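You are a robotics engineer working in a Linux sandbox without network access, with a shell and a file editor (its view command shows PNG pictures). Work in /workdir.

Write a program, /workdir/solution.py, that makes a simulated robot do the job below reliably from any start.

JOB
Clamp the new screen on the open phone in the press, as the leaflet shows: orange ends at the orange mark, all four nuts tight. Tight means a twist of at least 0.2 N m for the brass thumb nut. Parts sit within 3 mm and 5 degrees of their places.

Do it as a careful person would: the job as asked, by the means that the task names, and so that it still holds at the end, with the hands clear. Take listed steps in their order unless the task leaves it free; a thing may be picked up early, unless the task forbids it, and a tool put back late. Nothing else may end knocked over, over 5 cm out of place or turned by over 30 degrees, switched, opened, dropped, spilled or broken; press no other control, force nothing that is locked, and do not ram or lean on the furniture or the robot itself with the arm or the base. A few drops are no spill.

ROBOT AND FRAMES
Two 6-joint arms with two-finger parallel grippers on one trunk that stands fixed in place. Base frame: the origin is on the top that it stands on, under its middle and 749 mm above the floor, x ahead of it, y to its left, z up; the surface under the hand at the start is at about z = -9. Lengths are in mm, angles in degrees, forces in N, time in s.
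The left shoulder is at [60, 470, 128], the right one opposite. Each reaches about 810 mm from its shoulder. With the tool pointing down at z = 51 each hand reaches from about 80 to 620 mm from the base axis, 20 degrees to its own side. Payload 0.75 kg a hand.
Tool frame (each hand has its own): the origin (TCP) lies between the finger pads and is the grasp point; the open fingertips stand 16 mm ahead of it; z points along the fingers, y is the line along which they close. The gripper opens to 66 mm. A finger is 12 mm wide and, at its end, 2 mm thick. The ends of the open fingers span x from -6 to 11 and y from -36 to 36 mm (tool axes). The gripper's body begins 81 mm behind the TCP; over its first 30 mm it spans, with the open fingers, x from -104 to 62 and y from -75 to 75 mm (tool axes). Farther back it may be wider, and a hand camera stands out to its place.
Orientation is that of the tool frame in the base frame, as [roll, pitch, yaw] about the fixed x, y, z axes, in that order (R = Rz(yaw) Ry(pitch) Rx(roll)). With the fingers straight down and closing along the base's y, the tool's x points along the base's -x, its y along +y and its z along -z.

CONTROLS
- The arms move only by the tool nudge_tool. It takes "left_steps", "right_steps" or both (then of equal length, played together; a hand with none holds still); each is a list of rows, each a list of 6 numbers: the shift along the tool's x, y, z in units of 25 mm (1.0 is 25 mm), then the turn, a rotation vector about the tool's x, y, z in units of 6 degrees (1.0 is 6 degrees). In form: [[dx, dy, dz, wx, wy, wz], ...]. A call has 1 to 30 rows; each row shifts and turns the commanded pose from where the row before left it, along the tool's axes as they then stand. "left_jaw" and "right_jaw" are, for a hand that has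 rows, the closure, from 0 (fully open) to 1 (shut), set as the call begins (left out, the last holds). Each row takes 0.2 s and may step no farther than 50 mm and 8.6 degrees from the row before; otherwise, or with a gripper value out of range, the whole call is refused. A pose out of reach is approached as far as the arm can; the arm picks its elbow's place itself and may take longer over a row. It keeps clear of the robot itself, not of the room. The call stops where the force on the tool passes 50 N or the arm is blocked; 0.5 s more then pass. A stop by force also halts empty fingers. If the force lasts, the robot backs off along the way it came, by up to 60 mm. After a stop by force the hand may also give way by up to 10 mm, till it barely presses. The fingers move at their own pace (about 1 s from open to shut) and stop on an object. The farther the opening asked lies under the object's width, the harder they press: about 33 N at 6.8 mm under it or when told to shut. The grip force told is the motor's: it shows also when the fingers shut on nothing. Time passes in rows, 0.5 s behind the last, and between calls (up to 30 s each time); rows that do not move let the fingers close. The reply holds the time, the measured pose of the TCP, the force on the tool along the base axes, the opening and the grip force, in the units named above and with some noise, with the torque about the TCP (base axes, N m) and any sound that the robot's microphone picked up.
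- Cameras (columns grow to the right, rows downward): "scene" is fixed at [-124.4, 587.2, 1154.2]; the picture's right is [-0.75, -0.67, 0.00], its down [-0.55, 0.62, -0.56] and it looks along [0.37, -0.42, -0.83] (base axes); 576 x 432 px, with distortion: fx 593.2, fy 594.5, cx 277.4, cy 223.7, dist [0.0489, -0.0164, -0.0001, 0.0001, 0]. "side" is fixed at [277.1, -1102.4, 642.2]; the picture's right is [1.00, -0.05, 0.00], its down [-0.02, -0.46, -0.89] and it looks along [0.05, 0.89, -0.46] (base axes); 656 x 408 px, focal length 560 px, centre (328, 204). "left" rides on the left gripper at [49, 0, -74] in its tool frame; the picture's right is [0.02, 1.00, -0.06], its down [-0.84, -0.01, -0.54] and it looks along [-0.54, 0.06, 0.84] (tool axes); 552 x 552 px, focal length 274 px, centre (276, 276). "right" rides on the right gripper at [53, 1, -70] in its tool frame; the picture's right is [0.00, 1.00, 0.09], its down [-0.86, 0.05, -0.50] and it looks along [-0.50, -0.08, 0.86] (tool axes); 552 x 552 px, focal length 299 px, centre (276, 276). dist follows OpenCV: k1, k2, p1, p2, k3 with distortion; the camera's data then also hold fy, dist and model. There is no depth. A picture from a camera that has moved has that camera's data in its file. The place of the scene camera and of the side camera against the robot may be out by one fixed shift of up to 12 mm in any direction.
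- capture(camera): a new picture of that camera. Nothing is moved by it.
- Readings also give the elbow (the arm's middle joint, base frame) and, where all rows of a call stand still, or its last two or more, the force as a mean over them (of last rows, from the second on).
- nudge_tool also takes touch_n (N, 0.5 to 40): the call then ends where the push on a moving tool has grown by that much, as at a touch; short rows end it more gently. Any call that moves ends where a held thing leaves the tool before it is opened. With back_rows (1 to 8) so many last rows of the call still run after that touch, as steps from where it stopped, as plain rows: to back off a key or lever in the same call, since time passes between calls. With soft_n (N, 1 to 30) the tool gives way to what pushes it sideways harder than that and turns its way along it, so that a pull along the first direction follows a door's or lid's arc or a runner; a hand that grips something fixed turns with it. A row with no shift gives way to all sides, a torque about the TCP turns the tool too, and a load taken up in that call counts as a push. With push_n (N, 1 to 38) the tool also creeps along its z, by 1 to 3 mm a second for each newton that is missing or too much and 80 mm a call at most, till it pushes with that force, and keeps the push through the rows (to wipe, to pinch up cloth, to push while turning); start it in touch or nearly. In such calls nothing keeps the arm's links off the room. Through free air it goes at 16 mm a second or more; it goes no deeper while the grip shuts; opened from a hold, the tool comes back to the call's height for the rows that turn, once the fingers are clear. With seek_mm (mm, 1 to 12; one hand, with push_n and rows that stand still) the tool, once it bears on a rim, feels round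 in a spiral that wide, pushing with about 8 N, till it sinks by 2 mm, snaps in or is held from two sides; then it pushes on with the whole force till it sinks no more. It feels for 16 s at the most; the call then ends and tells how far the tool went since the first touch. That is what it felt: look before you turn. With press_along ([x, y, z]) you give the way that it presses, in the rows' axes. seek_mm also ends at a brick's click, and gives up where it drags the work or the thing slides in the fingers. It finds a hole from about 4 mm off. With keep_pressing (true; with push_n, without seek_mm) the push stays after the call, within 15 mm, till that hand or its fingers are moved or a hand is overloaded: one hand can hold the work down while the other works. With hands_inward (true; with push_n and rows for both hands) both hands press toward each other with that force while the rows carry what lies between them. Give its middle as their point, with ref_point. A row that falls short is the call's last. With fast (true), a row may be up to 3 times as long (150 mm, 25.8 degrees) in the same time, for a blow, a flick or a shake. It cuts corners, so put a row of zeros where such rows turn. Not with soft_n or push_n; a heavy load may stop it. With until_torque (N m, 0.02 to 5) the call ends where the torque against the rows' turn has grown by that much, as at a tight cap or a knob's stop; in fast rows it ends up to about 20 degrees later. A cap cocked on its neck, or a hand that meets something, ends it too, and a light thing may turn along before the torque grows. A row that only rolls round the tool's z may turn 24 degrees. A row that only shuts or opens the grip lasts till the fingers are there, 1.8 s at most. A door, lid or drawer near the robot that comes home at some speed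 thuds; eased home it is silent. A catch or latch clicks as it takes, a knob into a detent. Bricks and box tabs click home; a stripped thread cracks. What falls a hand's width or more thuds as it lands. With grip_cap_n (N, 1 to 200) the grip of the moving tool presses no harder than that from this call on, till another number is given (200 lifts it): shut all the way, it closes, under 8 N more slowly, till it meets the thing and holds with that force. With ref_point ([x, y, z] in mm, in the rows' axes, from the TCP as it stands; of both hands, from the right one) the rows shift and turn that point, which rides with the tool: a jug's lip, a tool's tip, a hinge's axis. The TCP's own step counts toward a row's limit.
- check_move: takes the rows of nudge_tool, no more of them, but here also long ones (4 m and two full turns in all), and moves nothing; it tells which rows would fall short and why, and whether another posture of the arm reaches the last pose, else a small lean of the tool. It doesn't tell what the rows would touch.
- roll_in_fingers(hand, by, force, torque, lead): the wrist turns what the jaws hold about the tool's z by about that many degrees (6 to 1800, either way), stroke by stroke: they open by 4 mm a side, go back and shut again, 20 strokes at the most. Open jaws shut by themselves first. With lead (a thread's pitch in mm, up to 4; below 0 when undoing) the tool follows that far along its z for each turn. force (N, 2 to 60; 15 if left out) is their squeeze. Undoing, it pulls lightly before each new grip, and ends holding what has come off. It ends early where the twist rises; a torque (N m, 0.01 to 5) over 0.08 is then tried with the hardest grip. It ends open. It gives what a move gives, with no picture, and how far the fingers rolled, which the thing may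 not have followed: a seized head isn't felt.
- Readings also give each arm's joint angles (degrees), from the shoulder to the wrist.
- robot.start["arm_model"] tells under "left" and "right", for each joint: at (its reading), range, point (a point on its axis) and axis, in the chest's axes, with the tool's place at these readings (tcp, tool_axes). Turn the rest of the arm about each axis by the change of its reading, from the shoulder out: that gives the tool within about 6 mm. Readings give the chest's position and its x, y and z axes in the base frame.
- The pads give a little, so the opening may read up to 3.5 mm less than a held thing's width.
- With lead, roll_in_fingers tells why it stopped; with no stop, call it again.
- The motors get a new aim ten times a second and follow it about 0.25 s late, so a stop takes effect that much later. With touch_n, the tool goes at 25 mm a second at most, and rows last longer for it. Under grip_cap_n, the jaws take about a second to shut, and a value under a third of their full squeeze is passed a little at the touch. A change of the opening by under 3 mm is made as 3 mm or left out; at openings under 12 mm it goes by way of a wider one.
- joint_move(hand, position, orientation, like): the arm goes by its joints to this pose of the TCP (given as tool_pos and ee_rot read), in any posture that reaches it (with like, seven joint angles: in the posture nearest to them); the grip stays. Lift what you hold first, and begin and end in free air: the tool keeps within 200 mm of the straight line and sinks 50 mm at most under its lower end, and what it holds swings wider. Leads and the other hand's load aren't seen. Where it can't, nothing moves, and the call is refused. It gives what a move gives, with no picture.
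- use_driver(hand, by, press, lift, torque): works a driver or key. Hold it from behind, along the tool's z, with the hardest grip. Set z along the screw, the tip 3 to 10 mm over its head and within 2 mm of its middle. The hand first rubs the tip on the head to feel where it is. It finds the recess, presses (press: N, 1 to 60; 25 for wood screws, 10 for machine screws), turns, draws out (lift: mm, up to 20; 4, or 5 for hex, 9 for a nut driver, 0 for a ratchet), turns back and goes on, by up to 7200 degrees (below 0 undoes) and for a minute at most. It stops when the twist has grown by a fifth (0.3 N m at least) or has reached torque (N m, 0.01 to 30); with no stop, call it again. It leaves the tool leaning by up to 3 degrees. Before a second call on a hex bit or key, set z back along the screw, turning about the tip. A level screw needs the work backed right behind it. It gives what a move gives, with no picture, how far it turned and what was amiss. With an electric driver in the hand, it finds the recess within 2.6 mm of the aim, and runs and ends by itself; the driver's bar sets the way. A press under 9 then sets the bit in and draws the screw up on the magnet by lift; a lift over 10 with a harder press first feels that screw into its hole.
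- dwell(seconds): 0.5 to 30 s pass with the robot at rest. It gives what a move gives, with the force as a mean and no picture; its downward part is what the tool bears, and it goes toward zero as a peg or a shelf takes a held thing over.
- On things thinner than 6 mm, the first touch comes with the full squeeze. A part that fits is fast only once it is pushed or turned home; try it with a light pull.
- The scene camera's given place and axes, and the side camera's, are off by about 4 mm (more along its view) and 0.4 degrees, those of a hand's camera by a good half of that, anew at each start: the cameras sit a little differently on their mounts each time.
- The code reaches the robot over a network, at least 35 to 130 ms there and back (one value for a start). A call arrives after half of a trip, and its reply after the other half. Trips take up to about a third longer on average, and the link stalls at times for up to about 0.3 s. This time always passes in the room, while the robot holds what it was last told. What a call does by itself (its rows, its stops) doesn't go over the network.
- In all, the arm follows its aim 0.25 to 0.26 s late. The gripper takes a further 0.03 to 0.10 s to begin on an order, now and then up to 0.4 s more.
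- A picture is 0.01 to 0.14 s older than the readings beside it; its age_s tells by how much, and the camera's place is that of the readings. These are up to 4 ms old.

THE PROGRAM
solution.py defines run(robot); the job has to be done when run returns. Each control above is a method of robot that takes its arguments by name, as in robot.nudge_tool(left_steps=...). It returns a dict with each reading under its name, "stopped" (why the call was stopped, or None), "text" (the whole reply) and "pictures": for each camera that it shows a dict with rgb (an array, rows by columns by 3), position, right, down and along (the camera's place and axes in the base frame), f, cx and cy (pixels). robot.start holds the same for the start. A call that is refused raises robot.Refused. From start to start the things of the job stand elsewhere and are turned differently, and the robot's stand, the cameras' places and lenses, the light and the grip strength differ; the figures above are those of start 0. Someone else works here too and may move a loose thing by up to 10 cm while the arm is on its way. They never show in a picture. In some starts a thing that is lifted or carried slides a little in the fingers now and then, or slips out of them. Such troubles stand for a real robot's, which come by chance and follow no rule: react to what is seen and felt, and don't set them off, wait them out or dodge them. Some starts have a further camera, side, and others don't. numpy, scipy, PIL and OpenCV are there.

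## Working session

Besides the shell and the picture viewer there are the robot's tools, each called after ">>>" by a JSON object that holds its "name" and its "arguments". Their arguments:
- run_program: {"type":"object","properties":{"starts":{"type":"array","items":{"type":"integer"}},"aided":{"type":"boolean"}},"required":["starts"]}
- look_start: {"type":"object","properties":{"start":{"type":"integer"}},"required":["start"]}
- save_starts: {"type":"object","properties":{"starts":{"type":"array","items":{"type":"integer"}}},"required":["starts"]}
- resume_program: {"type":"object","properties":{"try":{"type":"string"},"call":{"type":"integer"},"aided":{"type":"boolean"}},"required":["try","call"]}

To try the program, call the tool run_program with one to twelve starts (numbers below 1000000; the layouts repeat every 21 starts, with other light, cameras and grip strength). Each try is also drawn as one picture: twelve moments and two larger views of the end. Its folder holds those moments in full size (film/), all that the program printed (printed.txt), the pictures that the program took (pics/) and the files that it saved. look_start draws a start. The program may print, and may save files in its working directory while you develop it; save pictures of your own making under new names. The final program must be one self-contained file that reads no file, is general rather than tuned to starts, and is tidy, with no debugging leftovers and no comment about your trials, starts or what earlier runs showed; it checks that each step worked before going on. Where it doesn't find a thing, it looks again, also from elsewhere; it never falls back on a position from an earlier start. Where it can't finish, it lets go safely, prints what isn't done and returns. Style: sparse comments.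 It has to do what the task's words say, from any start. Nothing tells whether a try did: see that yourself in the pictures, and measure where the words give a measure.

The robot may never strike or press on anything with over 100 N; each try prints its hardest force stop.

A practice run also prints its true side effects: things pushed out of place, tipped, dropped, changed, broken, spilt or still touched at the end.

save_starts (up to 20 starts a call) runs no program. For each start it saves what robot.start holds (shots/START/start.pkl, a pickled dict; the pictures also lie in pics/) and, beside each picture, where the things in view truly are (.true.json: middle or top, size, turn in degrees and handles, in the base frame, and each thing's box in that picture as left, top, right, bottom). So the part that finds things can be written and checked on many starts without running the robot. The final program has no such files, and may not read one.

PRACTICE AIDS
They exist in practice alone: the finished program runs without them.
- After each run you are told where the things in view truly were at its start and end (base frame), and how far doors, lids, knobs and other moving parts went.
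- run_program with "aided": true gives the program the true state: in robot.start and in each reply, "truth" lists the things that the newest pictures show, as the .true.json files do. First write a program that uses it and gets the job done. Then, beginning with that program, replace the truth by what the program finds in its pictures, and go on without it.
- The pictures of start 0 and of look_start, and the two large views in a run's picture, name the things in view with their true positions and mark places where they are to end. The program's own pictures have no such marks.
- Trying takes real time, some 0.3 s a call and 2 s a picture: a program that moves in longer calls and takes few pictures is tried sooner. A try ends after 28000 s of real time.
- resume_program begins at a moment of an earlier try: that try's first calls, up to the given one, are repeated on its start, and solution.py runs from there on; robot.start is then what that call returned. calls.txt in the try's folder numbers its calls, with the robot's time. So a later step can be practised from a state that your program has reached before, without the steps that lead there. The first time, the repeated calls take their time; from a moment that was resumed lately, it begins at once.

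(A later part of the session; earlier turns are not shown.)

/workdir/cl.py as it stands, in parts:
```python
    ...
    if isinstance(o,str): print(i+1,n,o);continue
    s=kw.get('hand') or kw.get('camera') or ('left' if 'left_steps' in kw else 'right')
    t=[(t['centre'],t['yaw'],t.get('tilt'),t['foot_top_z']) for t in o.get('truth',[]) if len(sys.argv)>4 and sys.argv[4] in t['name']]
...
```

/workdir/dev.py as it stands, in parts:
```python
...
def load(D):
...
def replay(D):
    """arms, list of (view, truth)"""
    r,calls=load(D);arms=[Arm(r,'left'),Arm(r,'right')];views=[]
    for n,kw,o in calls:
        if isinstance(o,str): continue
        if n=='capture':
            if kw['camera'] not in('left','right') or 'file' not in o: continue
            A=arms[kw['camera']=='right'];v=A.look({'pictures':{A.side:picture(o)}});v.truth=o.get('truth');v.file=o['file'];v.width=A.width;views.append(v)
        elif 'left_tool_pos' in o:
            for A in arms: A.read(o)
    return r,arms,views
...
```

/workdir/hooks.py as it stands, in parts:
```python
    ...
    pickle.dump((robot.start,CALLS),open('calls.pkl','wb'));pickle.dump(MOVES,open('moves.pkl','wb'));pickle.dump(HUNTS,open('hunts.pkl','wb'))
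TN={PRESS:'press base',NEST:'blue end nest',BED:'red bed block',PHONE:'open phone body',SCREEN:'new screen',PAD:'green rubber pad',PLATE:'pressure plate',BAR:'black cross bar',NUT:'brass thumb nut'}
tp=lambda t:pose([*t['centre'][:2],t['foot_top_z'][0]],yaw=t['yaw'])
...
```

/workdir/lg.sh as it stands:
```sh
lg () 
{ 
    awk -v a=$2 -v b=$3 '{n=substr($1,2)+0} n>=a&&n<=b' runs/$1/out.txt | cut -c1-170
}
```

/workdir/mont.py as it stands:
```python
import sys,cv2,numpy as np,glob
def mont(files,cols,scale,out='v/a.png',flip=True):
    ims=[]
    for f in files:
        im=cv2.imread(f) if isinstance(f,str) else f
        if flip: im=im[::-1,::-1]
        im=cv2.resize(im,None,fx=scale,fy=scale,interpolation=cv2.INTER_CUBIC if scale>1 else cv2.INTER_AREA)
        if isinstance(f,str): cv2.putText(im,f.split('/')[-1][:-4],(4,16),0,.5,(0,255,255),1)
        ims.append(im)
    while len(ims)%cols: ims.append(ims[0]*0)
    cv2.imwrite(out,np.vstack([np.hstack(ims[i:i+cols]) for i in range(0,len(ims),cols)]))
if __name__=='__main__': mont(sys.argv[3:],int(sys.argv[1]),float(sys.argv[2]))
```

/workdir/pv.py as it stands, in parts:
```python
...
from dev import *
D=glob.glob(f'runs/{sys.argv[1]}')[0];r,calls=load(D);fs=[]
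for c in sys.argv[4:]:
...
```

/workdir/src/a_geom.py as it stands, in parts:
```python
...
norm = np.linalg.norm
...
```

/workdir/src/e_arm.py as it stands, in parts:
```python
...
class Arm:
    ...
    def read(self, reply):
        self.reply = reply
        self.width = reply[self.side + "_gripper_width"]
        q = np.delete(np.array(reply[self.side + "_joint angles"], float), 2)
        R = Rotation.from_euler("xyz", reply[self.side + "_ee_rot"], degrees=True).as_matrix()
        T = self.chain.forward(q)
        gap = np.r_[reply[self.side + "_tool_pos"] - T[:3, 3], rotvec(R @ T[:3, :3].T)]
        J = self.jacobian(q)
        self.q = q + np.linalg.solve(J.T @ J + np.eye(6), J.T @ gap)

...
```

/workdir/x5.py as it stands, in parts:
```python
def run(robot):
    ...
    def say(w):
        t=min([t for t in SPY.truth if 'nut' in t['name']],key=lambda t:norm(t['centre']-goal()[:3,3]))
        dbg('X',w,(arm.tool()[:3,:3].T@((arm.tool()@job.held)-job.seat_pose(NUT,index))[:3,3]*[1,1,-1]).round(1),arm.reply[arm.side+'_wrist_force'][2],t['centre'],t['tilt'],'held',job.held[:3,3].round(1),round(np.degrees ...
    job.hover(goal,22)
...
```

```bash
cd /workdir; grep -E " X |Error|Trouble" runs/023_start11/out.txt | sed 's/^[^X]*X //; s/  */ /g' | awk '$1!="3"' | awk '{if($1~/^[-0-9]/ && $1!="------") sub(/held.*/,""); print}'
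```

```text
------ (0, 0)
up [-0.1 -0.1 8.9] 0.1 [342.0, 3.0, 80.0] 0 held [ 2.8 -0.1 17.1] 0
1.5 [ 0.3 -0.3 2.4] -2.2 [341.0, 2.0, 73.0] 4 
0 [ 0.4 -0.2 0.8] 1.2 [341.0, 2.0, 72.0] 4 
-1.5 [-0.2 0.2 -0.3] 8.1 [341.0, 2.0, 71.0] 0 
look [ 0.9 0.2 -0.9] 8.1 [341.0, 2.0, 71.0] 0 held [ 3.9 -0.1 17.7] 0
wig [ 0.6 0.6 -1. ] 0.5 [341.0, 2.0, 71.0] 0 held [ 3.9 -0.1 17.7] 0
lift [ 0.2 0.1 11.5] -3.3 [341.0, 2.0, 84.0] 0 held [ 3.9 -0.1 17.7] 0
------ (1, 0)
up [1.1 0. 7.9] -3.3 [340.0, 2.0, 80.0] 0 held [ 3.9 -0.1 17.7] 0
1.5 [ 0.3 0.2 -0.6] 3.6 [341.0, 2.0, 71.0] 0 
0 [ 0.4 0. -0.5] -3.1 [341.0, 2.0, 71.0] 0 
-1.5 [ 0.3 0.1 -0.6] 7.1 [341.0, 2.0, 71.0] 0 
look [ 0.5 0.1 -0.8] 7.1 [341.0, 2.0, 71.0] 0 held [ 4.2 -0.1 17.9] 0
wig [ 0.6 0.1 -0.9] -1.1 [341.0, 2.0, 71.0] 0 held [ 4.1 -0.1 17.8] 0
lift [ 0.1 0.6 11.4] -4.0 [341.0, 3.0, 83.0] 0 held [ 4.1 -0.1 17.8] 0
------ (-1, 0)
up [-1.7 0.1 8. ] -2.0 [342.0, 4.0, 80.0] 0 held [ 4.1 -0.1 17.8] 0
1.5 [-1.9 1.5 0.1] 2.3 [341.0, 5.0, 72.0] 0 
0 [-1.3 0.1 0.2] -1.8 [341.0, 4.0, 72.0] 0 
-1.5 [-0.5 -0.2 -0.2] 4.6 [341.0, 2.0, 72.0] 6 
look [ 0.6 -0.2 0.5] 4.6 [341.0, 2.0, 72.0] 6 held [ 5.2 -0.2 17.1] 6
wig [ 0.7 -0.2 0.4] 2.0 [341.0, 2.0, 72.0] 6 held [ 5.2 -0.2 17.1] 6
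lift [-0.1 0.3 11.2] -4.3 [340.0, 3.0, 83.0] 6 held [ 5.2 -0.2 17.1] 6
flat [ 43.1 -24.4 4.7] -2.0 [343.0, -46.0, 79.0] 4 held [ 5.2 -0.1 17. ] 6
------ (0, 1)
up [-0.7 1.9 8.4] -1.2 [339.0, 4.0, 80.0] 6 held [ 5.2 -0.2 17.1] 6
1.5 [-0.6 0.7 0.7] 0.0 [340.0, 3.0, 72.0] 6 
0 [ 0.1 -0.2 0.9] -2.0 [341.0, 2.0, 71.0] 0 
-1.5 [ 0.2 -0. 0.9] 3.5 [341.0, 2.0, 71.0] 0 
look [ 1. -0. -0.6] 3.5 [341.0, 2.0, 71.0] 0 held [ 6. -0.2 18.5] 1
wig [ 1.1 -0.1 -0.7] 0.6 [341.0, 2.0, 71.0] 0 held [ 6. -0.2 18.5] 1
lift [ 1. -0.4 12.2] -4.0 [341.0, 2.0, 84.0] 0 held [ 6. -0.2 18.5] 1
------ (0, -1)
up [ 0.6 -1.3 8.2] -0.7 [342.0, 2.0, 79.0] 0 held [ 6. -0.2 18.5] 1
1.5 [-0.3 0. 1. ] -1.1 [341.0, 2.0, 72.0] 7 
0 [-0.4 0.1 0.9] 1.4 [340.0, 2.0, 72.0] 7 
-1.5 [-0.4 0.1 0.8] 1.5 [341.0, 2.0, 72.0] 7 
look [0.7 0.1 1. ] 1.5 [341.0, 2.0, 72.0] 7 held [ 7.1 -0.1 18.3] 6
wig [ 0.3 -0.4 0.3] 1.7 [341.0, 2.0, 72.0] 5 held [ 7. -0.2 18.3] 6
lift [ 0.9 -1.2 14. ] -2.6 [341.0, 1.0, 85.0] 5 held [ 7. -0.2 18.3] 6
flat [ 44.3 -27.4 9. ] -1.8 [345.0, -48.0, 85.0] 5 held [ 7.1 -0.1 18.2] 6
------ (2, 0)
up [1.9 0. 8.9] 0.1 [340.0, 1.0, 80.0] 5 held [ 7. -0.2 18.3] 6
1.5 [ 1.6 -0.8 2.1] -1.5 [341.0, 2.0, 73.0] 2 
0 [ 0.9 -0.2 -0.3] 1.3 [341.0, 2.0, 71.0] 0 
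-1.5 [ 0.8 -0.1 -0.3] 6.3 [341.0, 2.0, 71.0] 0 
look [ 0.9 -0.2 -0.4] 6.3 [341.0, 2.0, 71.0] 0 held [ 7.1 -0.2 18.4] -1
wig [ 0.9 -0.2 -0.6] 0.9 [341.0, 2.0, 71.0] 0 held [ 7.1 -0.2 18.5] -1
lift [ 0.6 0.2 11. ] -3.8 [341.0, 3.0, 82.0] 0 held [ 7.2 -0.2 18.5] -1
------ (-2, 0)
up [-2.1 -0.2 8.7] 0.1 [342.0, 5.0, 80.0] 0 held [ 7.2 -0.2 18.5] -1
1.5 [-2.4 -0. 0.8] -1.0 [342.0, 5.0, 72.0] 0 
0 [-2.1 -0.2 0.3] 0.1 [342.0, 5.0, 72.0] 0 
-1.5 [-2. -0.2 0.4] 0.9 [342.0, 5.0, 72.0] 0 
look [-2. -0.2 0.4] 0.9 [342.0, 5.0, 72.0] 0 held [ 7.2 -0.2 18.5] -1
wig [ 1. -0.2 -0.9] 0.3 [341.0, 2.0, 71.0] 0 held [ 7.7 -0.2 18.7] -1
lift [ 1.1 -0.9 11.7] -3.6 [341.0, 2.0, 83.0] 0 held [ 7.8 -0.2 18.8] -1
------ (0, 2)
up [0. 2.3 7.2] 1.4 [339.0, 4.0, 78.0] 0 held [ 7.8 -0.2 18.8] -1
1.5 [-0.5 2.3 0.5] 2.4 [339.0, 5.0, 72.0] 0 
0 [-0.1 -0.2 0.7] -2.2 [341.0, 3.0, 71.0] 0 
-1.5 [-0.2 -0.1 0.5] 0.8 [341.0, 3.0, 71.0] 0 
look [ 0.5 -0.1 -0.5] 0.8 [341.0, 3.0, 71.0] 0 held [ 8.5 -0.2 19.8] 0
wig [ 0.6 -0.1 -0.5] 0.3 [341.0, 3.0, 71.0] 0 held [ 8.5 -0.2 19.8] 0
lift [-0.2 0.5 10.2] -3.2 [341.0, 4.0, 82.0] 0 held [ 8.6 -0.2 19.8] 0
------ (0, -2)
up [-0.4 -2.2 8.9] -1.0 [343.0, 3.0, 80.0] 1 held [ 8.5 -0.2 19.8] 0
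1.5 [-0.1 -1.8 1.9] -1.0 [343.0, 3.0, 73.0] 0 
0 [ 0.4 -0.4 0.9] -0.3 [341.0, 3.0, 71.0] 0 
-1.5 [ 0.4 -0.4 0.8] 11.2 [341.0, 3.0, 71.0] 0 
look [ 0.7 -0.4 0.4] 11.2 [341.0, 3.0, 71.0] 0 held [ 8.8 -0.2 20.2] 0
wig [ 0.7 -0.4 0.2] 2.1 [341.0, 3.0, 71.0] 0 held [ 8.8 -0.2 20.2] 0
lift [ 0.4 -0.2 11.4] -4.6 [341.0, 3.0, 82.0] 0 held [ 8.8 -0.2 20.2] 0
------ (3, 0)
up [ 3.1 -0.1 7.5] -0.2 [340.0, 1.0, 78.0] 0 held [ 8.8 -0.2 20.2] 0
1.5 [ 3.1 -0.1 2. ] -2.4 [340.0, 1.0, 72.0] 0 
0 [ 2.5 -0.5 1.1] 4.6 [342.0, 3.0, 72.0] 6 
-1.5 [ 3.1 -0.4 0.1] 4.1 [341.0, 3.0, 71.0] 0 
look [ 0.5 -0.4 -0.3] 4.1 [341.0, 3.0, 71.0] 0 held [ 6.2 -0.2 20.6] -1
wig [ 0.8 -0.6 -0.4] 1.4 [341.0, 3.0, 71.0] 0 held [ 6.2 -0.2 20.6] -1
lift [ 0.6 -0.8 13.2] -3.7 [342.0, 2.0, 85.0] 0 held [ 6.2 -0.2 20.6] -1
------ (-3, 0)
up [-3.1 -0.4 8.4] 0.7 [343.0, 6.0, 80.0] 0 held [ 6.3 -0.1 20.6] -1
1.5 [-3.8 1. 0.3] -0.7 [342.0, 7.0, 72.0] 0 
0 [-3. 0.3 0.4] -0.2 [342.0, 6.0, 72.0] 0 
-1.5 [-3.1 -0. 0.4] 1.6 [343.0, 6.0, 72.0] 0 
look [-3.1 -0.1 0.4] 1.6 [343.0, 6.0, 72.0] 0 held [ 6.2 -0.2 20.6] -1
wig [-2.8 -0.4 0.3] 1.6 [343.0, 6.0, 72.0] 0 held [ 6.2 -0.2 20.7] -1
lift [-2.6 -0.9 12.9] -3.4 [343.0, 6.0, 84.0] 1 held [ 6.2 -0.1 20.6] -1
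------ (0, 3)
up [-0. 2.5 8. ] -2.3 [339.0, 5.0, 79.0] 0 held [ 6.2 -0.2 20.7] -1
1.5 [-0.8 3.7 0.3] 3.2 [338.0, 6.0, 72.0] 0 
0 [-0.3 2.9 0.3] -1.9 [339.0, 5.0, 72.0] 0 
-1.5 [0.4 2.4 0.6] 2.4 [339.0, 4.0, 72.0] 1 
look [0.4 2.4 0.6] 2.4 [339.0, 4.0, 72.0] 1 held [ 6.2 -0.2 20.6] -1
wig [-0.4 0.6 -0.4] 0.8 [341.0, 4.0, 71.0] 0 held [ 6.7 -0.2 20.9] -1
lift [-0.3 0.2 10.3] -4.2 [341.0, 4.0, 82.0] 0 held [ 6.7 -0.2 20.9] -1
------ (0, -3)
up [-0. -3.3 8.2] -1.6 [344.0, 2.0, 79.0] 0 held [ 6.7 -0.1 20.9] -1
1.5 [ 0.3 -3.6 1.6] -1.2 [344.0, 2.0, 73.0] 0 
0 [ 0.5 -3.3 1.7] 0.1 [344.0, 2.0, 73.0] 0 
-1.5 [ 0.5 -3.3 0.5] 2.7 [344.0, 2.0, 72.0] 0 
look [ 0.5 -3.3 0.5] 2.7 [344.0, 2.0, 72.0] 0 held [ 6.7 -0.2 20.9] -1
wig [ 0.5 -3.3 0.6] 0.8 [344.0, 2.0, 72.0] 0 held [ 6.7 -0.2 20.9] -1
lift [-0.2 -2.7 11.7] -3.3 [344.0, 3.0, 83.0] 0 held [ 6.7 -0.1 20.9] -1
```

```bash
cd /workdir && cat > cl2.py <<'EOF'
# cl2.py run from to : tool, force, torque, joints, base truth
from dev import *
D=glob.glob(f'runs/{sys.argv[1]}')[0];r,calls=load(D)
for i in range(int(sys.argv[2])-1,min(len(calls),int(sys.argv[3]))):
    n,kw,o=calls[i]
    if isinstance(o,str) or n=='capture': print(i+1,n);continue
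    s=kw.get('hand') or ('left' if 'left_steps' in kw else 'right');p=o[s+'_tool_pos'];tr=o.get('truth',[])
    b=[(t['centre'],t['yaw'],t['tilt']) for t in tr if t['name']=='press base'];t=sorted([t for t in tr if (sys.argv[4:] or ['nut'])[0] in t['name']],key=lambda t:norm(np.subtract(t['centre'],p)))[:1]
    print(' '.join(map(str,[i+1,n[0],len(kw.get(s+'_steps',[])),round(kw.get(s+'_jaw',-1),1),p,'F',o[s+'_wrist_force'],o[s+'_torque'][2],'w',o[s+'_gripper_width'],'q',o[s+'_joint angles'][3],o[s+'_joint angles'][6],b,[(t['centre'],t['yaw'],t['tilt']) for t in t]])).replace('.0','').replace(',','').replace('[(','').replace(')]',''))
EOF
python3 cl2.py 021_start2 1105 1130; echo; python3 cl2.py 021_start4 812 832;python3 cl2.py 021_start4 854 860; echo; python3 cl2.py 021_start5 521 528;  echo; python3 cl2.py 021_start6 829 835; grep "^\[834" runs/021_start6/out.txt
```

```text
1105 n 7 -1 [338.7 -67.6 78.1] F [4.5 -10.7 1.6] 08 w 27.5 q 28.5 -120.5 [295 -19 30] -97 0 [340 -66 64] -110 0
1106 n 2 0.4 [340.1 -68.1 77.9] F [1.3 -2.1 -0.1] -07 w 42.7 q 28.6 -120.7 [295 -19 30] -97 0 [340 -66 64] -110 0
1107 n 12 -1 [338.9 -67.1 78.9] F [-2.2 5.9 -1.4] -06 w 42.7 q 28.4 159.7 [295 -19 30] -97 0 [340 -66 64] -110 0
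1108 capture
1109 j 0 -1 [339.3 -67.2 75.4] F [-5.2 9.1 -1.2] -04 w 42.7 q 27.6 159.7 [295 -19 30] -97 0 [340 -66 64] -110 0
1110 n 4 1 [338.7 -68.7 75.5] F [-3.2 7.4 -2.3] 01 w 28.1 q 27 159.7 [295 -19 30] -97 0 [340 -66 64] -110 0
1111 n 7 -1 [338.7 -68.5 75.3] F [-5.4 9.5 -0.4] 09 w 28.1 q 26.7 139.8 [295 -19 30] -97 0 [340 -66 64] -129 0
1112 n 7 -1 [338.7 -68.5 75.2] F [-7.4 10 -0.1] 0.1 w 28.2 q 25 119.6 [295 -19 30] -97 0 [340 -66 64] -149 0
1113 n 7 -1 [338.8 -68.2 74.4] F [-7.3 9.8 0.2] 08 w 28.2 q 25.4 99.6 [295 -19 30] -97 0 [340 -66 64] -169 0
1114 n 7 -1 [338.8 -67.8 74.1] F [-5.5 9.9 -1] 06 w 28.4 q 30.1 79.5 [295 -19 30] -97 0 [340 -66 64] 171 0
1115 n 7 -1 [338.8 -67.8 74] F [-7.5 14.8 -0.2] 04 w 28.2 q 28 59.3 [295 -19 30] -97 0 [340 -66 64] 150 0
1116 n 7 -1 [338.9 -67.9 73.8] F [-2.4 4.1 2.7] 06 w 28.1 q 26.6 39.6 [295 -19 30] -97 0 [340 -66 64] 130 0
1117 n 7 -1 [339.2 -68 73.9] F [-3.2 6 6.5] 09 w 27.9 q 27.3 19.5 [295 -19 30] -97 0 [340 -66 64] 111 0
1118 n 7 -1 [339.5 -69.5 74.2] F [-7.7 13.7 0] 03 w 27.4 q 26.1 -0.5 [295 -19 30] -97 0 [340 -66 64] 98 0
1119 n 7 -1 [339.1 -69.8 74.5] F [-2.3 5.9 -7.6] 07 w 27.4 q 29.2 -20.2 [295 -19 30] -97 0 [340 -66 64] 80 0
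1120 n 7 -1 [338.3 -69.9 74.6] F [-2.8 4.1 -1.7] 07 w 27.5 q 28.6 -40 [295 -19 30] -97 0 [340 -66 64] 61 0
1121 n 7 -1 [337.6 -69.7 74.5] F [-4.5 10.8 -7.6] 09 w 27.7 q 27.6 -60.2 [295 -19 30] -97 0 [340 -66 64] 41 0
1122 n 7 -1 [337.1 -69.2 74.3] F [5.9 -11.1 1] 06 w 27.9 q 29.3 -80.3 [295 -19 30] -97 0 [340 -66 63] 20 0
1123 n 7 -1 [336.8 -68.8 74] F [1.9 -5 -4.5] 0.11 w 27.7 q 26 -99.8 [295 -19 30] -97 0 [340 -66 63] 1 0
1124 n 7 -1 [336.5 -68.1 73.8] F [5 -11.7 0.6] 07 w 27.5 q 26.9 -120.2 [295 -19 30] -97 0 [340 -66 63] -20 0
1125 n 2 0.4 [336.8 -68.1 77.3] F [-4.8 7.6 -1.5] 0 w 42.7 q 26.4 -120.2 [295 -19 30] -97 0 [340 -66 63] -20 0
1126 n 12 -1 [304.2 -84.3 79.3] F [-9.7 7.7 -1.4] -0.11 w 41.8 q 26.3 159 [302 -36 30] -99 0 [345 -84 63] -29 0
1127 capture
1128 j 0 -1 [304.4 -82.1 79.5] F [-2 -12.1 2.8] 03 w 41.7 q 28.8 155.7 [302 -36 30] -99 0 [345 -84 63] -32 0
1129 j 0 -1 [303.8 -82 80.1] F [-1.8 3.8 -0.5] -05 w 42.7 q 29.2 155.5 [302 -36 30] -99 0 [345 -84 63] -32 0
1130 n 4 0.2 [304.3 -83 87] F [0.3 -1.5 1.4] 01 w 49.6 q 27.9 155.5 [302 -36 30] -99 0 [345 -84 63] -32 0

812 n 4 1 [212.3 -24.9 74.9] F [-2.5 5.7 0.4] -01 w 24.2 q 63.8 159.5 [244 13 27] -76 0 [209 -33 56] -179 0
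813 n 7 -1 [212.7 -25.1 74.8] F [-1.7 3.7 0] 03 w 24.2 q 63.6 139.7 [244 13 27] -76 0 [209 -33 56] 162 0
814 n 7 -1 [213.1 -25.3 74.8] F [-3.2 9.7 0] 08 w 24.2 q 62.9 119.5 [244 13 27] -76 0 [209 -33 56] 142 0
815 n 7 -1 [213.3 -25.6 74.8] F [-2.8 7.2 1.6] 05 w 24.2 q 63 99.5 [244 13 27] -76 0 [209 -33 56] 122 0
816 n 7 -1 [213.3 -25.9 74.4] F [-3 9.8 1.3] 0.13 w 23.7 q 63 79.6 [244 13 27] -76 0 [209 -33 56] 109 0
817 n 7 -1 [212.2 -26 74.8] F [-4.6 13 1.2] 0.3 w 23.7 q 62.1 59.9 [244 13 27] -76 0 [209 -33 56] 96 0
818 n 5 -1 [211.7 -25.7 74.8] F [1.9 -7 1.2] 0.27 w 23.7 q 62.9 54.9 [244 13 27] -76 0 [209 -33 56] 94 0
819 n 5 -1 [210.5 -25.6 74.6] F [-5.7 11.4 2.2] 0.3 w 23.9 q 62.8 49.7 [244 13 27] -76 0 [209 -33 56] 93 0
820 n 5 -1 [209.9 -24.9 74.8] F [-7.2 14.8 1.7] 0.15 w 23.7 q 62.8 44.7 [244 12 27] -76 0 [209 -33 56] 93 0
821 n 5 -1 [209.5 -24.1 74.8] F [-7.1 17.7 2.1] 0.25 w 23.5 q 62.7 39.8 [244 12 27] -76 0 [209 -33 56] 93 0
822 n 5 -1 [208.7 -23.4 75] F [-7.3 17.8 4.1] 0.35 w 23.2 q 62.7 34.9 [244 12 27] -76 0 [209 -33 56] 93 0
823 n 5 -1 [208.4 -22.5 74.8] F [-8.5 19.2 4.9] 0.3 w 23 q 62.7 30 [244 12 27] -76 0 [209 -33 56] 92 0
824 n 5 -1 [208.1 -21.6 75.1] F [-8.1 18.5 3.5] 0.17 w 22.1 q 62.6 24.8 [244 12 27] -76 0 [209 -33 56] 92 0
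825 n 5 -1 [207.7 -20.5 74.9] F [-7 19.9 8.7] 0.28 w 21.2 q 62.6 20 [244 12 27] -76 0 [209 -33 56] 92 0
826 n 2 0.4 [208.3 -21.3 73.6] F [2.6 -5.6 0.2] -03 w 39.1 q 62.8 19.7 [244 12 27] -76 0 [209 -33 56] 92 0
827 n 6 -1 [185.4 -33 75.4] F [-4.2 -12 -4.6] -0.34 w 38.9 q 62.5 158.5 [240 18 27] -80 0 [203 -25 56] 89 0
828 capture
829 j 0 -1 [185.3 -31.8 74.9] F [-0.7 -21.5 -3.3] -0.25 w 38.9 q 66 156.6 [240 18 27] -80 0 [203 -25 56] 89 0
830 j 0 -1 [185 -31 75.8] F [-0.9 4.5 -2.3] -09 w 39.1 q 66.5 156.6 [240 18 27] -80 0 [203 -25 56] 89 0
831 n 4 0.3 [184.4 -31.2 76] F [-0.5 2.5 -1.1] 06 w 47.1 q 66.4 156.6 [240 18 27] -80 0 [203 -25 56] 89 0
832 n 3 -1 [184.6 -31.3 94.3] F [-0.2 -0.8 -3] 03 w 47.1 q 64.3 156.6 [240 18 27] -80 0 [203 -25 56] 89 0
854 n 5 -1 [205.9 -16.4 67.3] F [4.6 9.7 -2.1] 08 w 23.2 q 82.7 -134.4 [240 18 27] -80 0 [203 -25 56] 88 0
855 n 5 -1 [207 -16.5 67.4] F [5.5 9.4 -3] 0.12 w 22.5 q 82.7 -129.1 [240 18 27] -80 0 [203 -25 56] 88 0
856 n 5 -1 [208.3 -16.4 67.3] F [7 9.3 -2.3] 0.22 w 22.3 q 82.7 -124.3 [240 18 27] -80 0 [203 -25 56] 88 0
857 n 5 -1 [209.4 -16.5 67.5] F [6 7 -3.8] 0.21 w 21.6 q 82.7 -119.5 [240 18 27] -80 0 [203 -25 56] 88 0
858 n 5 -1 [217.4 -16.9 70.1] F [0.2 -0.3 -0.4] -04 w 0 q 82.5 -114.1 [240 17 27] -80 0 [203 -26 56] 89 0
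859 j 0 -1 [217.5 -16.5 70.1] F [0.7 2.1 -2.2] 02 w 0 q 82.5 -114.1 [240 17 27] -80 0 [203 -26 56] 89 0
860 n 4 0.9 [217.5 -16.5 70.1] F [1.2 1 -1.1] -04 w 8.1 q 82.5 -114.1 [240 17 27] -80 0 [203 -26 56] 89 0

521 n 4 1 [281.5 -24.4 69.7] F [-0.9 0.9 -0.4] -02 w 26.5 q 59.3 159.1 [236 20 23] 13 0 [285 -19 55] -153 0
522 n 7 -1 [281.7 -24.3 69.6] F [-4.1 6.3 -0.1] 08 w 26.5 q 59.4 139.1 [236 20 23] 13 0 [285 -19 55] -173 0
523 n 7 -1 [281.8 -24.3 69.6] F [-3.5 5.2 0.3] 0.17 w 26.5 q 59.4 119.3 [236 20 23] 13 0 [285 -19 55] 167 0
524 n 7 -1 [279 -25.9 69.6] F [-5 5.8 -0.4] 0.17 w 25.8 q 59.1 99.3 [236 20 23] 13 0 [285 -19 55] 162 0
525 n 7 -1 [276.4 -25.5 69.6] F [-6.6 10.4 1.6] 0.14 w 25.2 q 59 79 [236 20 23] 13 0 [285 -19 55] 162 0
526 n 7 -1 [268.9 -24.8 69.6] F [-10.5 16.7 8.3] 0.2 w 15.3 q 58.7 59.4 [238 17 23] 12 0 [286 -22 55] 162 0
527 n 7 -1 [269.1 -27.5 70.7] F [2.3 -4.6 2.9] -07 w 0 q 58.4 47.3 [242 13 23] 10 0 [289 -28 55] 162 0
528 j 0 -1 [268.9 -26.7 70.7] F [-2 4.4 -1.1] 01 w 0 q 58.4 47.4 [242 13 23] 10 0 [289 -28 55] 162 0

829 n 19 -1 [248.4 -71.2 69.1] F [-0.3 1.8 1.7] -08 w 25.5 q 36.4 164.4 [293 -45 22] -88 0 [247 -84 61] -18 7
830 capture
831 n 28 -1 [235.8 -69.8 68.4] F [-2.9 1.5 11] 0.13 w 25.5 q 35.8 -159.2 [288 -43 22] -91 0 [240 -80 59] 18 0
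832 n 2 0.4 [237.4 -68.8 69.4] F [-2.8 7 -1.8] 01 w 41.4 q 35.6 -159.3 [288 -43 22] -91 0 [240 -80 59] 18 0
833 n 14 -1 [236.1 -69.9 70.7] F [0.3 -0.5 0.8] -05 w 41.4 q 35.5 159.5 [287 -40 22] -93 0 [238 -76 59] 171 0
834 capture
835 n 4 0.3 [236.5 -71.3 73.4] F [3.1 -7.2 1.5] 04 w 49.6 q 35 159.5 [287 -40 22] -93 0 [238 -76 59] 171 0
[834] regrip 0.0 0.12 [-3.14 -0.38  1.05] 3.6 -2.5 TRUE [-0.1 -0.3 -1.5] yaw -96 tilt 0 base [287.0, -40.0] -93.0
[834] TROUBLE the nut is not where it was
```

```bash
cd /workdir && grep -E "stopover|MOVE|TROUBLE" runs/021_start11/out.txt | tail -42 | cut -c1-120; python3 cl2.py 021_start11 1236 1246; . ./lg.sh; lg 021_start11 1232 1246; lg 021_start4 110 146; lg 021_start5 682 714
```

```text
[290] === MOVE plate [ 259.41 -239.98   10.36] 0 0 right (0, 0, 0, 0) 7.2 432.4
[325] === MOVE bar [203.31  65.84  -1.44] 0 0 right (90, 0, 0, 0) 6.1 485.0
[363] === MOVE bar [438.21 286.69  -1.44] 0 1 left (90, 0, 0, 0) 13.3 537.8
[399] === MOVE nut [284.03 205.13  -1.44] 0 0 left (30, 0, 0, 0) 0.0 595.2
[442] TROUBLE the nut has swung in the fingers
[456] === MOVE nut [284.16 203.03   1.84] 0 0 left (0, 0, 0, 0) 0.0 673.5
[519] TROUBLE the nut has swung in the fingers
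[531] === MOVE nut [284.17 204.07   1.77] 0 0 left (90, 0, 0, 0) 0.0 776.3
[590] TROUBLE the nut has swung in the fingers
[604] === MOVE nut [284.9  202.73   1.73] 0 0 left (60, 0, 0, 0) 0.0 882.1
[791] === MOVE nut [245.93 350.78  -1.44] 0 2 left (300, 0, 0, 0) 1.9 1212.2
[816] TROUBLE the nut has swung in the fingers
[829] === MOVE nut [248.71 351.03   1.21] 0 2 left (30, 0, 0, 0) 1.9 1274.3
[1016] stopover inf 14.95192172966401
[1016] === MOVE nut [305.16 273.95  -1.44] 0 None left (0, 0, 0, 0) 15.0 1602.8
[1041] stopover inf 14.95192172966401
[1041] === MOVE nut [204.52 100.48   1.13] 0 None left (0, 0, 0, 0) 15.0 1647.6
[1068] stopover inf 14.95192172966401
[1068] === MOVE nut [205.27 100.77   1.13] 0 None left (0, 0, 0, 0) 15.0 1687.4
[1095] === MOVE nut [204.94 100.07   1.13] 0 3 right (270, 0, 0, 0) 11.6 1727.4
[1166] TROUBLE the nut does not go onto its stud
[1179] stopover inf 15.0432260267475
[1179] === MOVE nut [205.99 100.05   1.05] 0 None left (0, 0, 0, 0) 15.0 1853.8
[1207] stopover inf 15.0432260267475
[1207] === MOVE nut [205.37 100.41   1.05] 0 None left (0, 0, 0, 0) 15.0 1906.7
[1232] === MOVE nut [205.22 100.11   1.05] 0 3 right (270, 0, 0, 0) 11.7 1945.8
[1244] TROUBLE something is in the right arm's way
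[1248] stopover inf 15.0432260267475
[1248] === MOVE nut [207.13 102.74   3.13] 0 None left (0, 0, 0, 0) 15.0 1971.9
[1276] === MOVE nut [205.07 100.2    1.05] 0 3 right (270, 0, 0, 0) 11.8 2020.1
[1455] stopover inf 3.807204386901844
[1455] === MOVE nut [189.92 284.28  -1.44] 0 None left (0, 0, 0, 0) 3.8 2345.0
[1483] === MOVE nut [159.79  85.43   0.99] 0 1 right (90, 0, 0, 0) 3.8 2390.8
[1543] TROUBLE the nut has swung in the fingers
[1557] === MOVE nut [160.61  84.91   1.06] 0 1 right (180, 0, 0, 0) 3.5 2499.4
[1636] TROUBLE the nut does not go onto its stud
[1654] === MOVE nut [ 347.64 -104.63   65.62] 0 1 right (300, 0, 0, 0) 3.5 2635.3
[1692] TROUBLE the nut has swung in the fingers
[1707] stopover inf 3.4673085407394515
[1707] === MOVE nut [204.89 115.12   1.24] 0 None left (0, 0, 0, 0) 3.5 2722.4
[1739] === MOVE nut [160.13  85.4    1.24] 0 1 right (90, 0, 0, 0) 3.5 2783.0
[1798] TROUBLE the nut does not go onto its stud
1236 n 22 -1 [195.7 105.8 127.2] F [-2.5 -8.7 -1.5] 08 w 42.8 q 27.6 167.8 [304 -50 31] -176 0 [204 106 5] 45 0
1237 j 0 -1 [196.3 106.8 129.7] F [-3.2 -8.9 -2] 09 w 42.8 q 24.2 168.1 [304 -50 31] -176 0 [204 106 5] 45 0
1238 capture
1239 n 3 -1 [197 107.4 89] F [0 2.2 1.9] -05 w 42.8 q 29.1 168.2 [304 -50 31] -176 0 [204 106 5] 45 0
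1240 j 0 -1 [198.8 108.9 71.7] F [-2.4 -8.6 -1.2] 0 w 42.8 q 28.7 168.1 [304 -50 31] -176 0 [204 106 5] 45 0
1241 capture
1242 n 3 -1 [199.3 109.5 52.8] F [-0.1 1.5 2.8] 0 w 42.8 q 29.7 168.2 [304 -50 31] -176 0 [204 106 5] 45 0
1243 j 0 -1 [199.6 110.6 43.8] F [-0.7 -0.3 1.1] -02 w 42.8 q 29.2 168.2 [304 -50 31] -176 0 [204 106 5] 45 0
1244 j 0 -1 [198.2 107 29.8] F [1 4.4 -0.1] -01 w 42.8 q 30.6 168.2 [304 -50 31] -176 0 [204 106 5] 45 0
1245 j 0 -1 [198.3 107 32.6] F [-0.7 -4 -0.3] 0 w 42.8 q 30.2 168.2 [304 -50 31] -176 0 [204 106 5] 45 0
1246 n 4 0.2 [198.1 107.6 28.3] F [2.7 9.1 -0.1] -03 w 50.9 q 30.7 168.2 [304 -50 31] -176 0 [204 106 5] 45 0
[1232] === MOVE nut [205.22 100.11   1.05] 0 3 right (270, 0, 0, 0) 11.7 1945.8
[1238] locate nut 0.81 0.72 56 [ 1.86  1.59  0.7  -0.15 -0.03  0.  ]
[1241] locate nut 0.71 0.61 57 [ 0.05  1.05  1.37 -0.11 -0.08  0.  ]
[1244] TROUBLE something is in the right arm's way
[112] base 0.65 0.55 312 [-0.18  0.35 -0.11 -0.15 -0.13  0.11]
[112] CONFIRM bed 0.6 [-1.71  0.28  0.69  0.01  0.03  0.02] TRUE [-1.2 -0.8  1.1] yaw 0 tilt 1 base [244.0, 12.0] -77.0
[112] === MOVE nest [388.51 412.4    0.56] 0 1 left (90, 0, 0, 0) 0.0 165.6
[117] locate nest 0.89 0.85 126 [ 5.03 -0.7   0.74  0.16  0.26 -0.09]
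[120] locate nest 0.08 0.01 153 [ 2.65  7.99 -0.6  -0.18  0.06 -0.81]
[120] TROUBLE the nest is not where it was
[134] HUNT nest [  0.62   0.66   0.6  209.3 ] [311. 467.  14.] yaw 7 tilt 93 from [394. 412.   1.] TRUE [([306.0, 465.0, 11.0], 10.0, 0)]
[144] HUNT nest [  0.75   0.81   0.72 523.7 ] [312. 467.  14.] yaw 9 tilt 1 from [324. 469.  15.] TRUE [([306.0, 465.0, 11.0], 10.0, 0)]
[144] === MOVE nest [311.66 466.67  -0.07] 0 1 left (270, 0, 0, 0) 0.0 233.3
[682] === MOVE nut [263.63 230.37  -5.91] 0 0 left (30, 0, 0, 0) 0.7 1078.7
[687] locate nut 0.77 0.7 56 [-1.78 -0.63  1.39  0.11 -0.18  0.  ]
[690] locate nut 0.09 0.01 57 [ 7.73 -4.34 -0.   -0.02  0.02 -0.  ]
[690] TROUBLE the nut is not where it was
[703] HUNT nut [  0.76   0.79   0.75 171.42] [249. 302.   2.] yaw -60 tilt 3 from [262. 230.  -5.] TRUE [([289.0, -27.0, 55.0], 152.0, 0)]
[713] HUNT nut [  0.78   0.79   0.79 172.32] [249. 302.   2.] yaw -55 tilt 1 from [249. 302.  -6.] TRUE [([289.0, -27.0, 55.0], 152.0, 0)]
[713] === MOVE nut [248.77 301.61  -5.2 ] 0 0 left (240, 0, 0, 0) 0.7 1145.4
```

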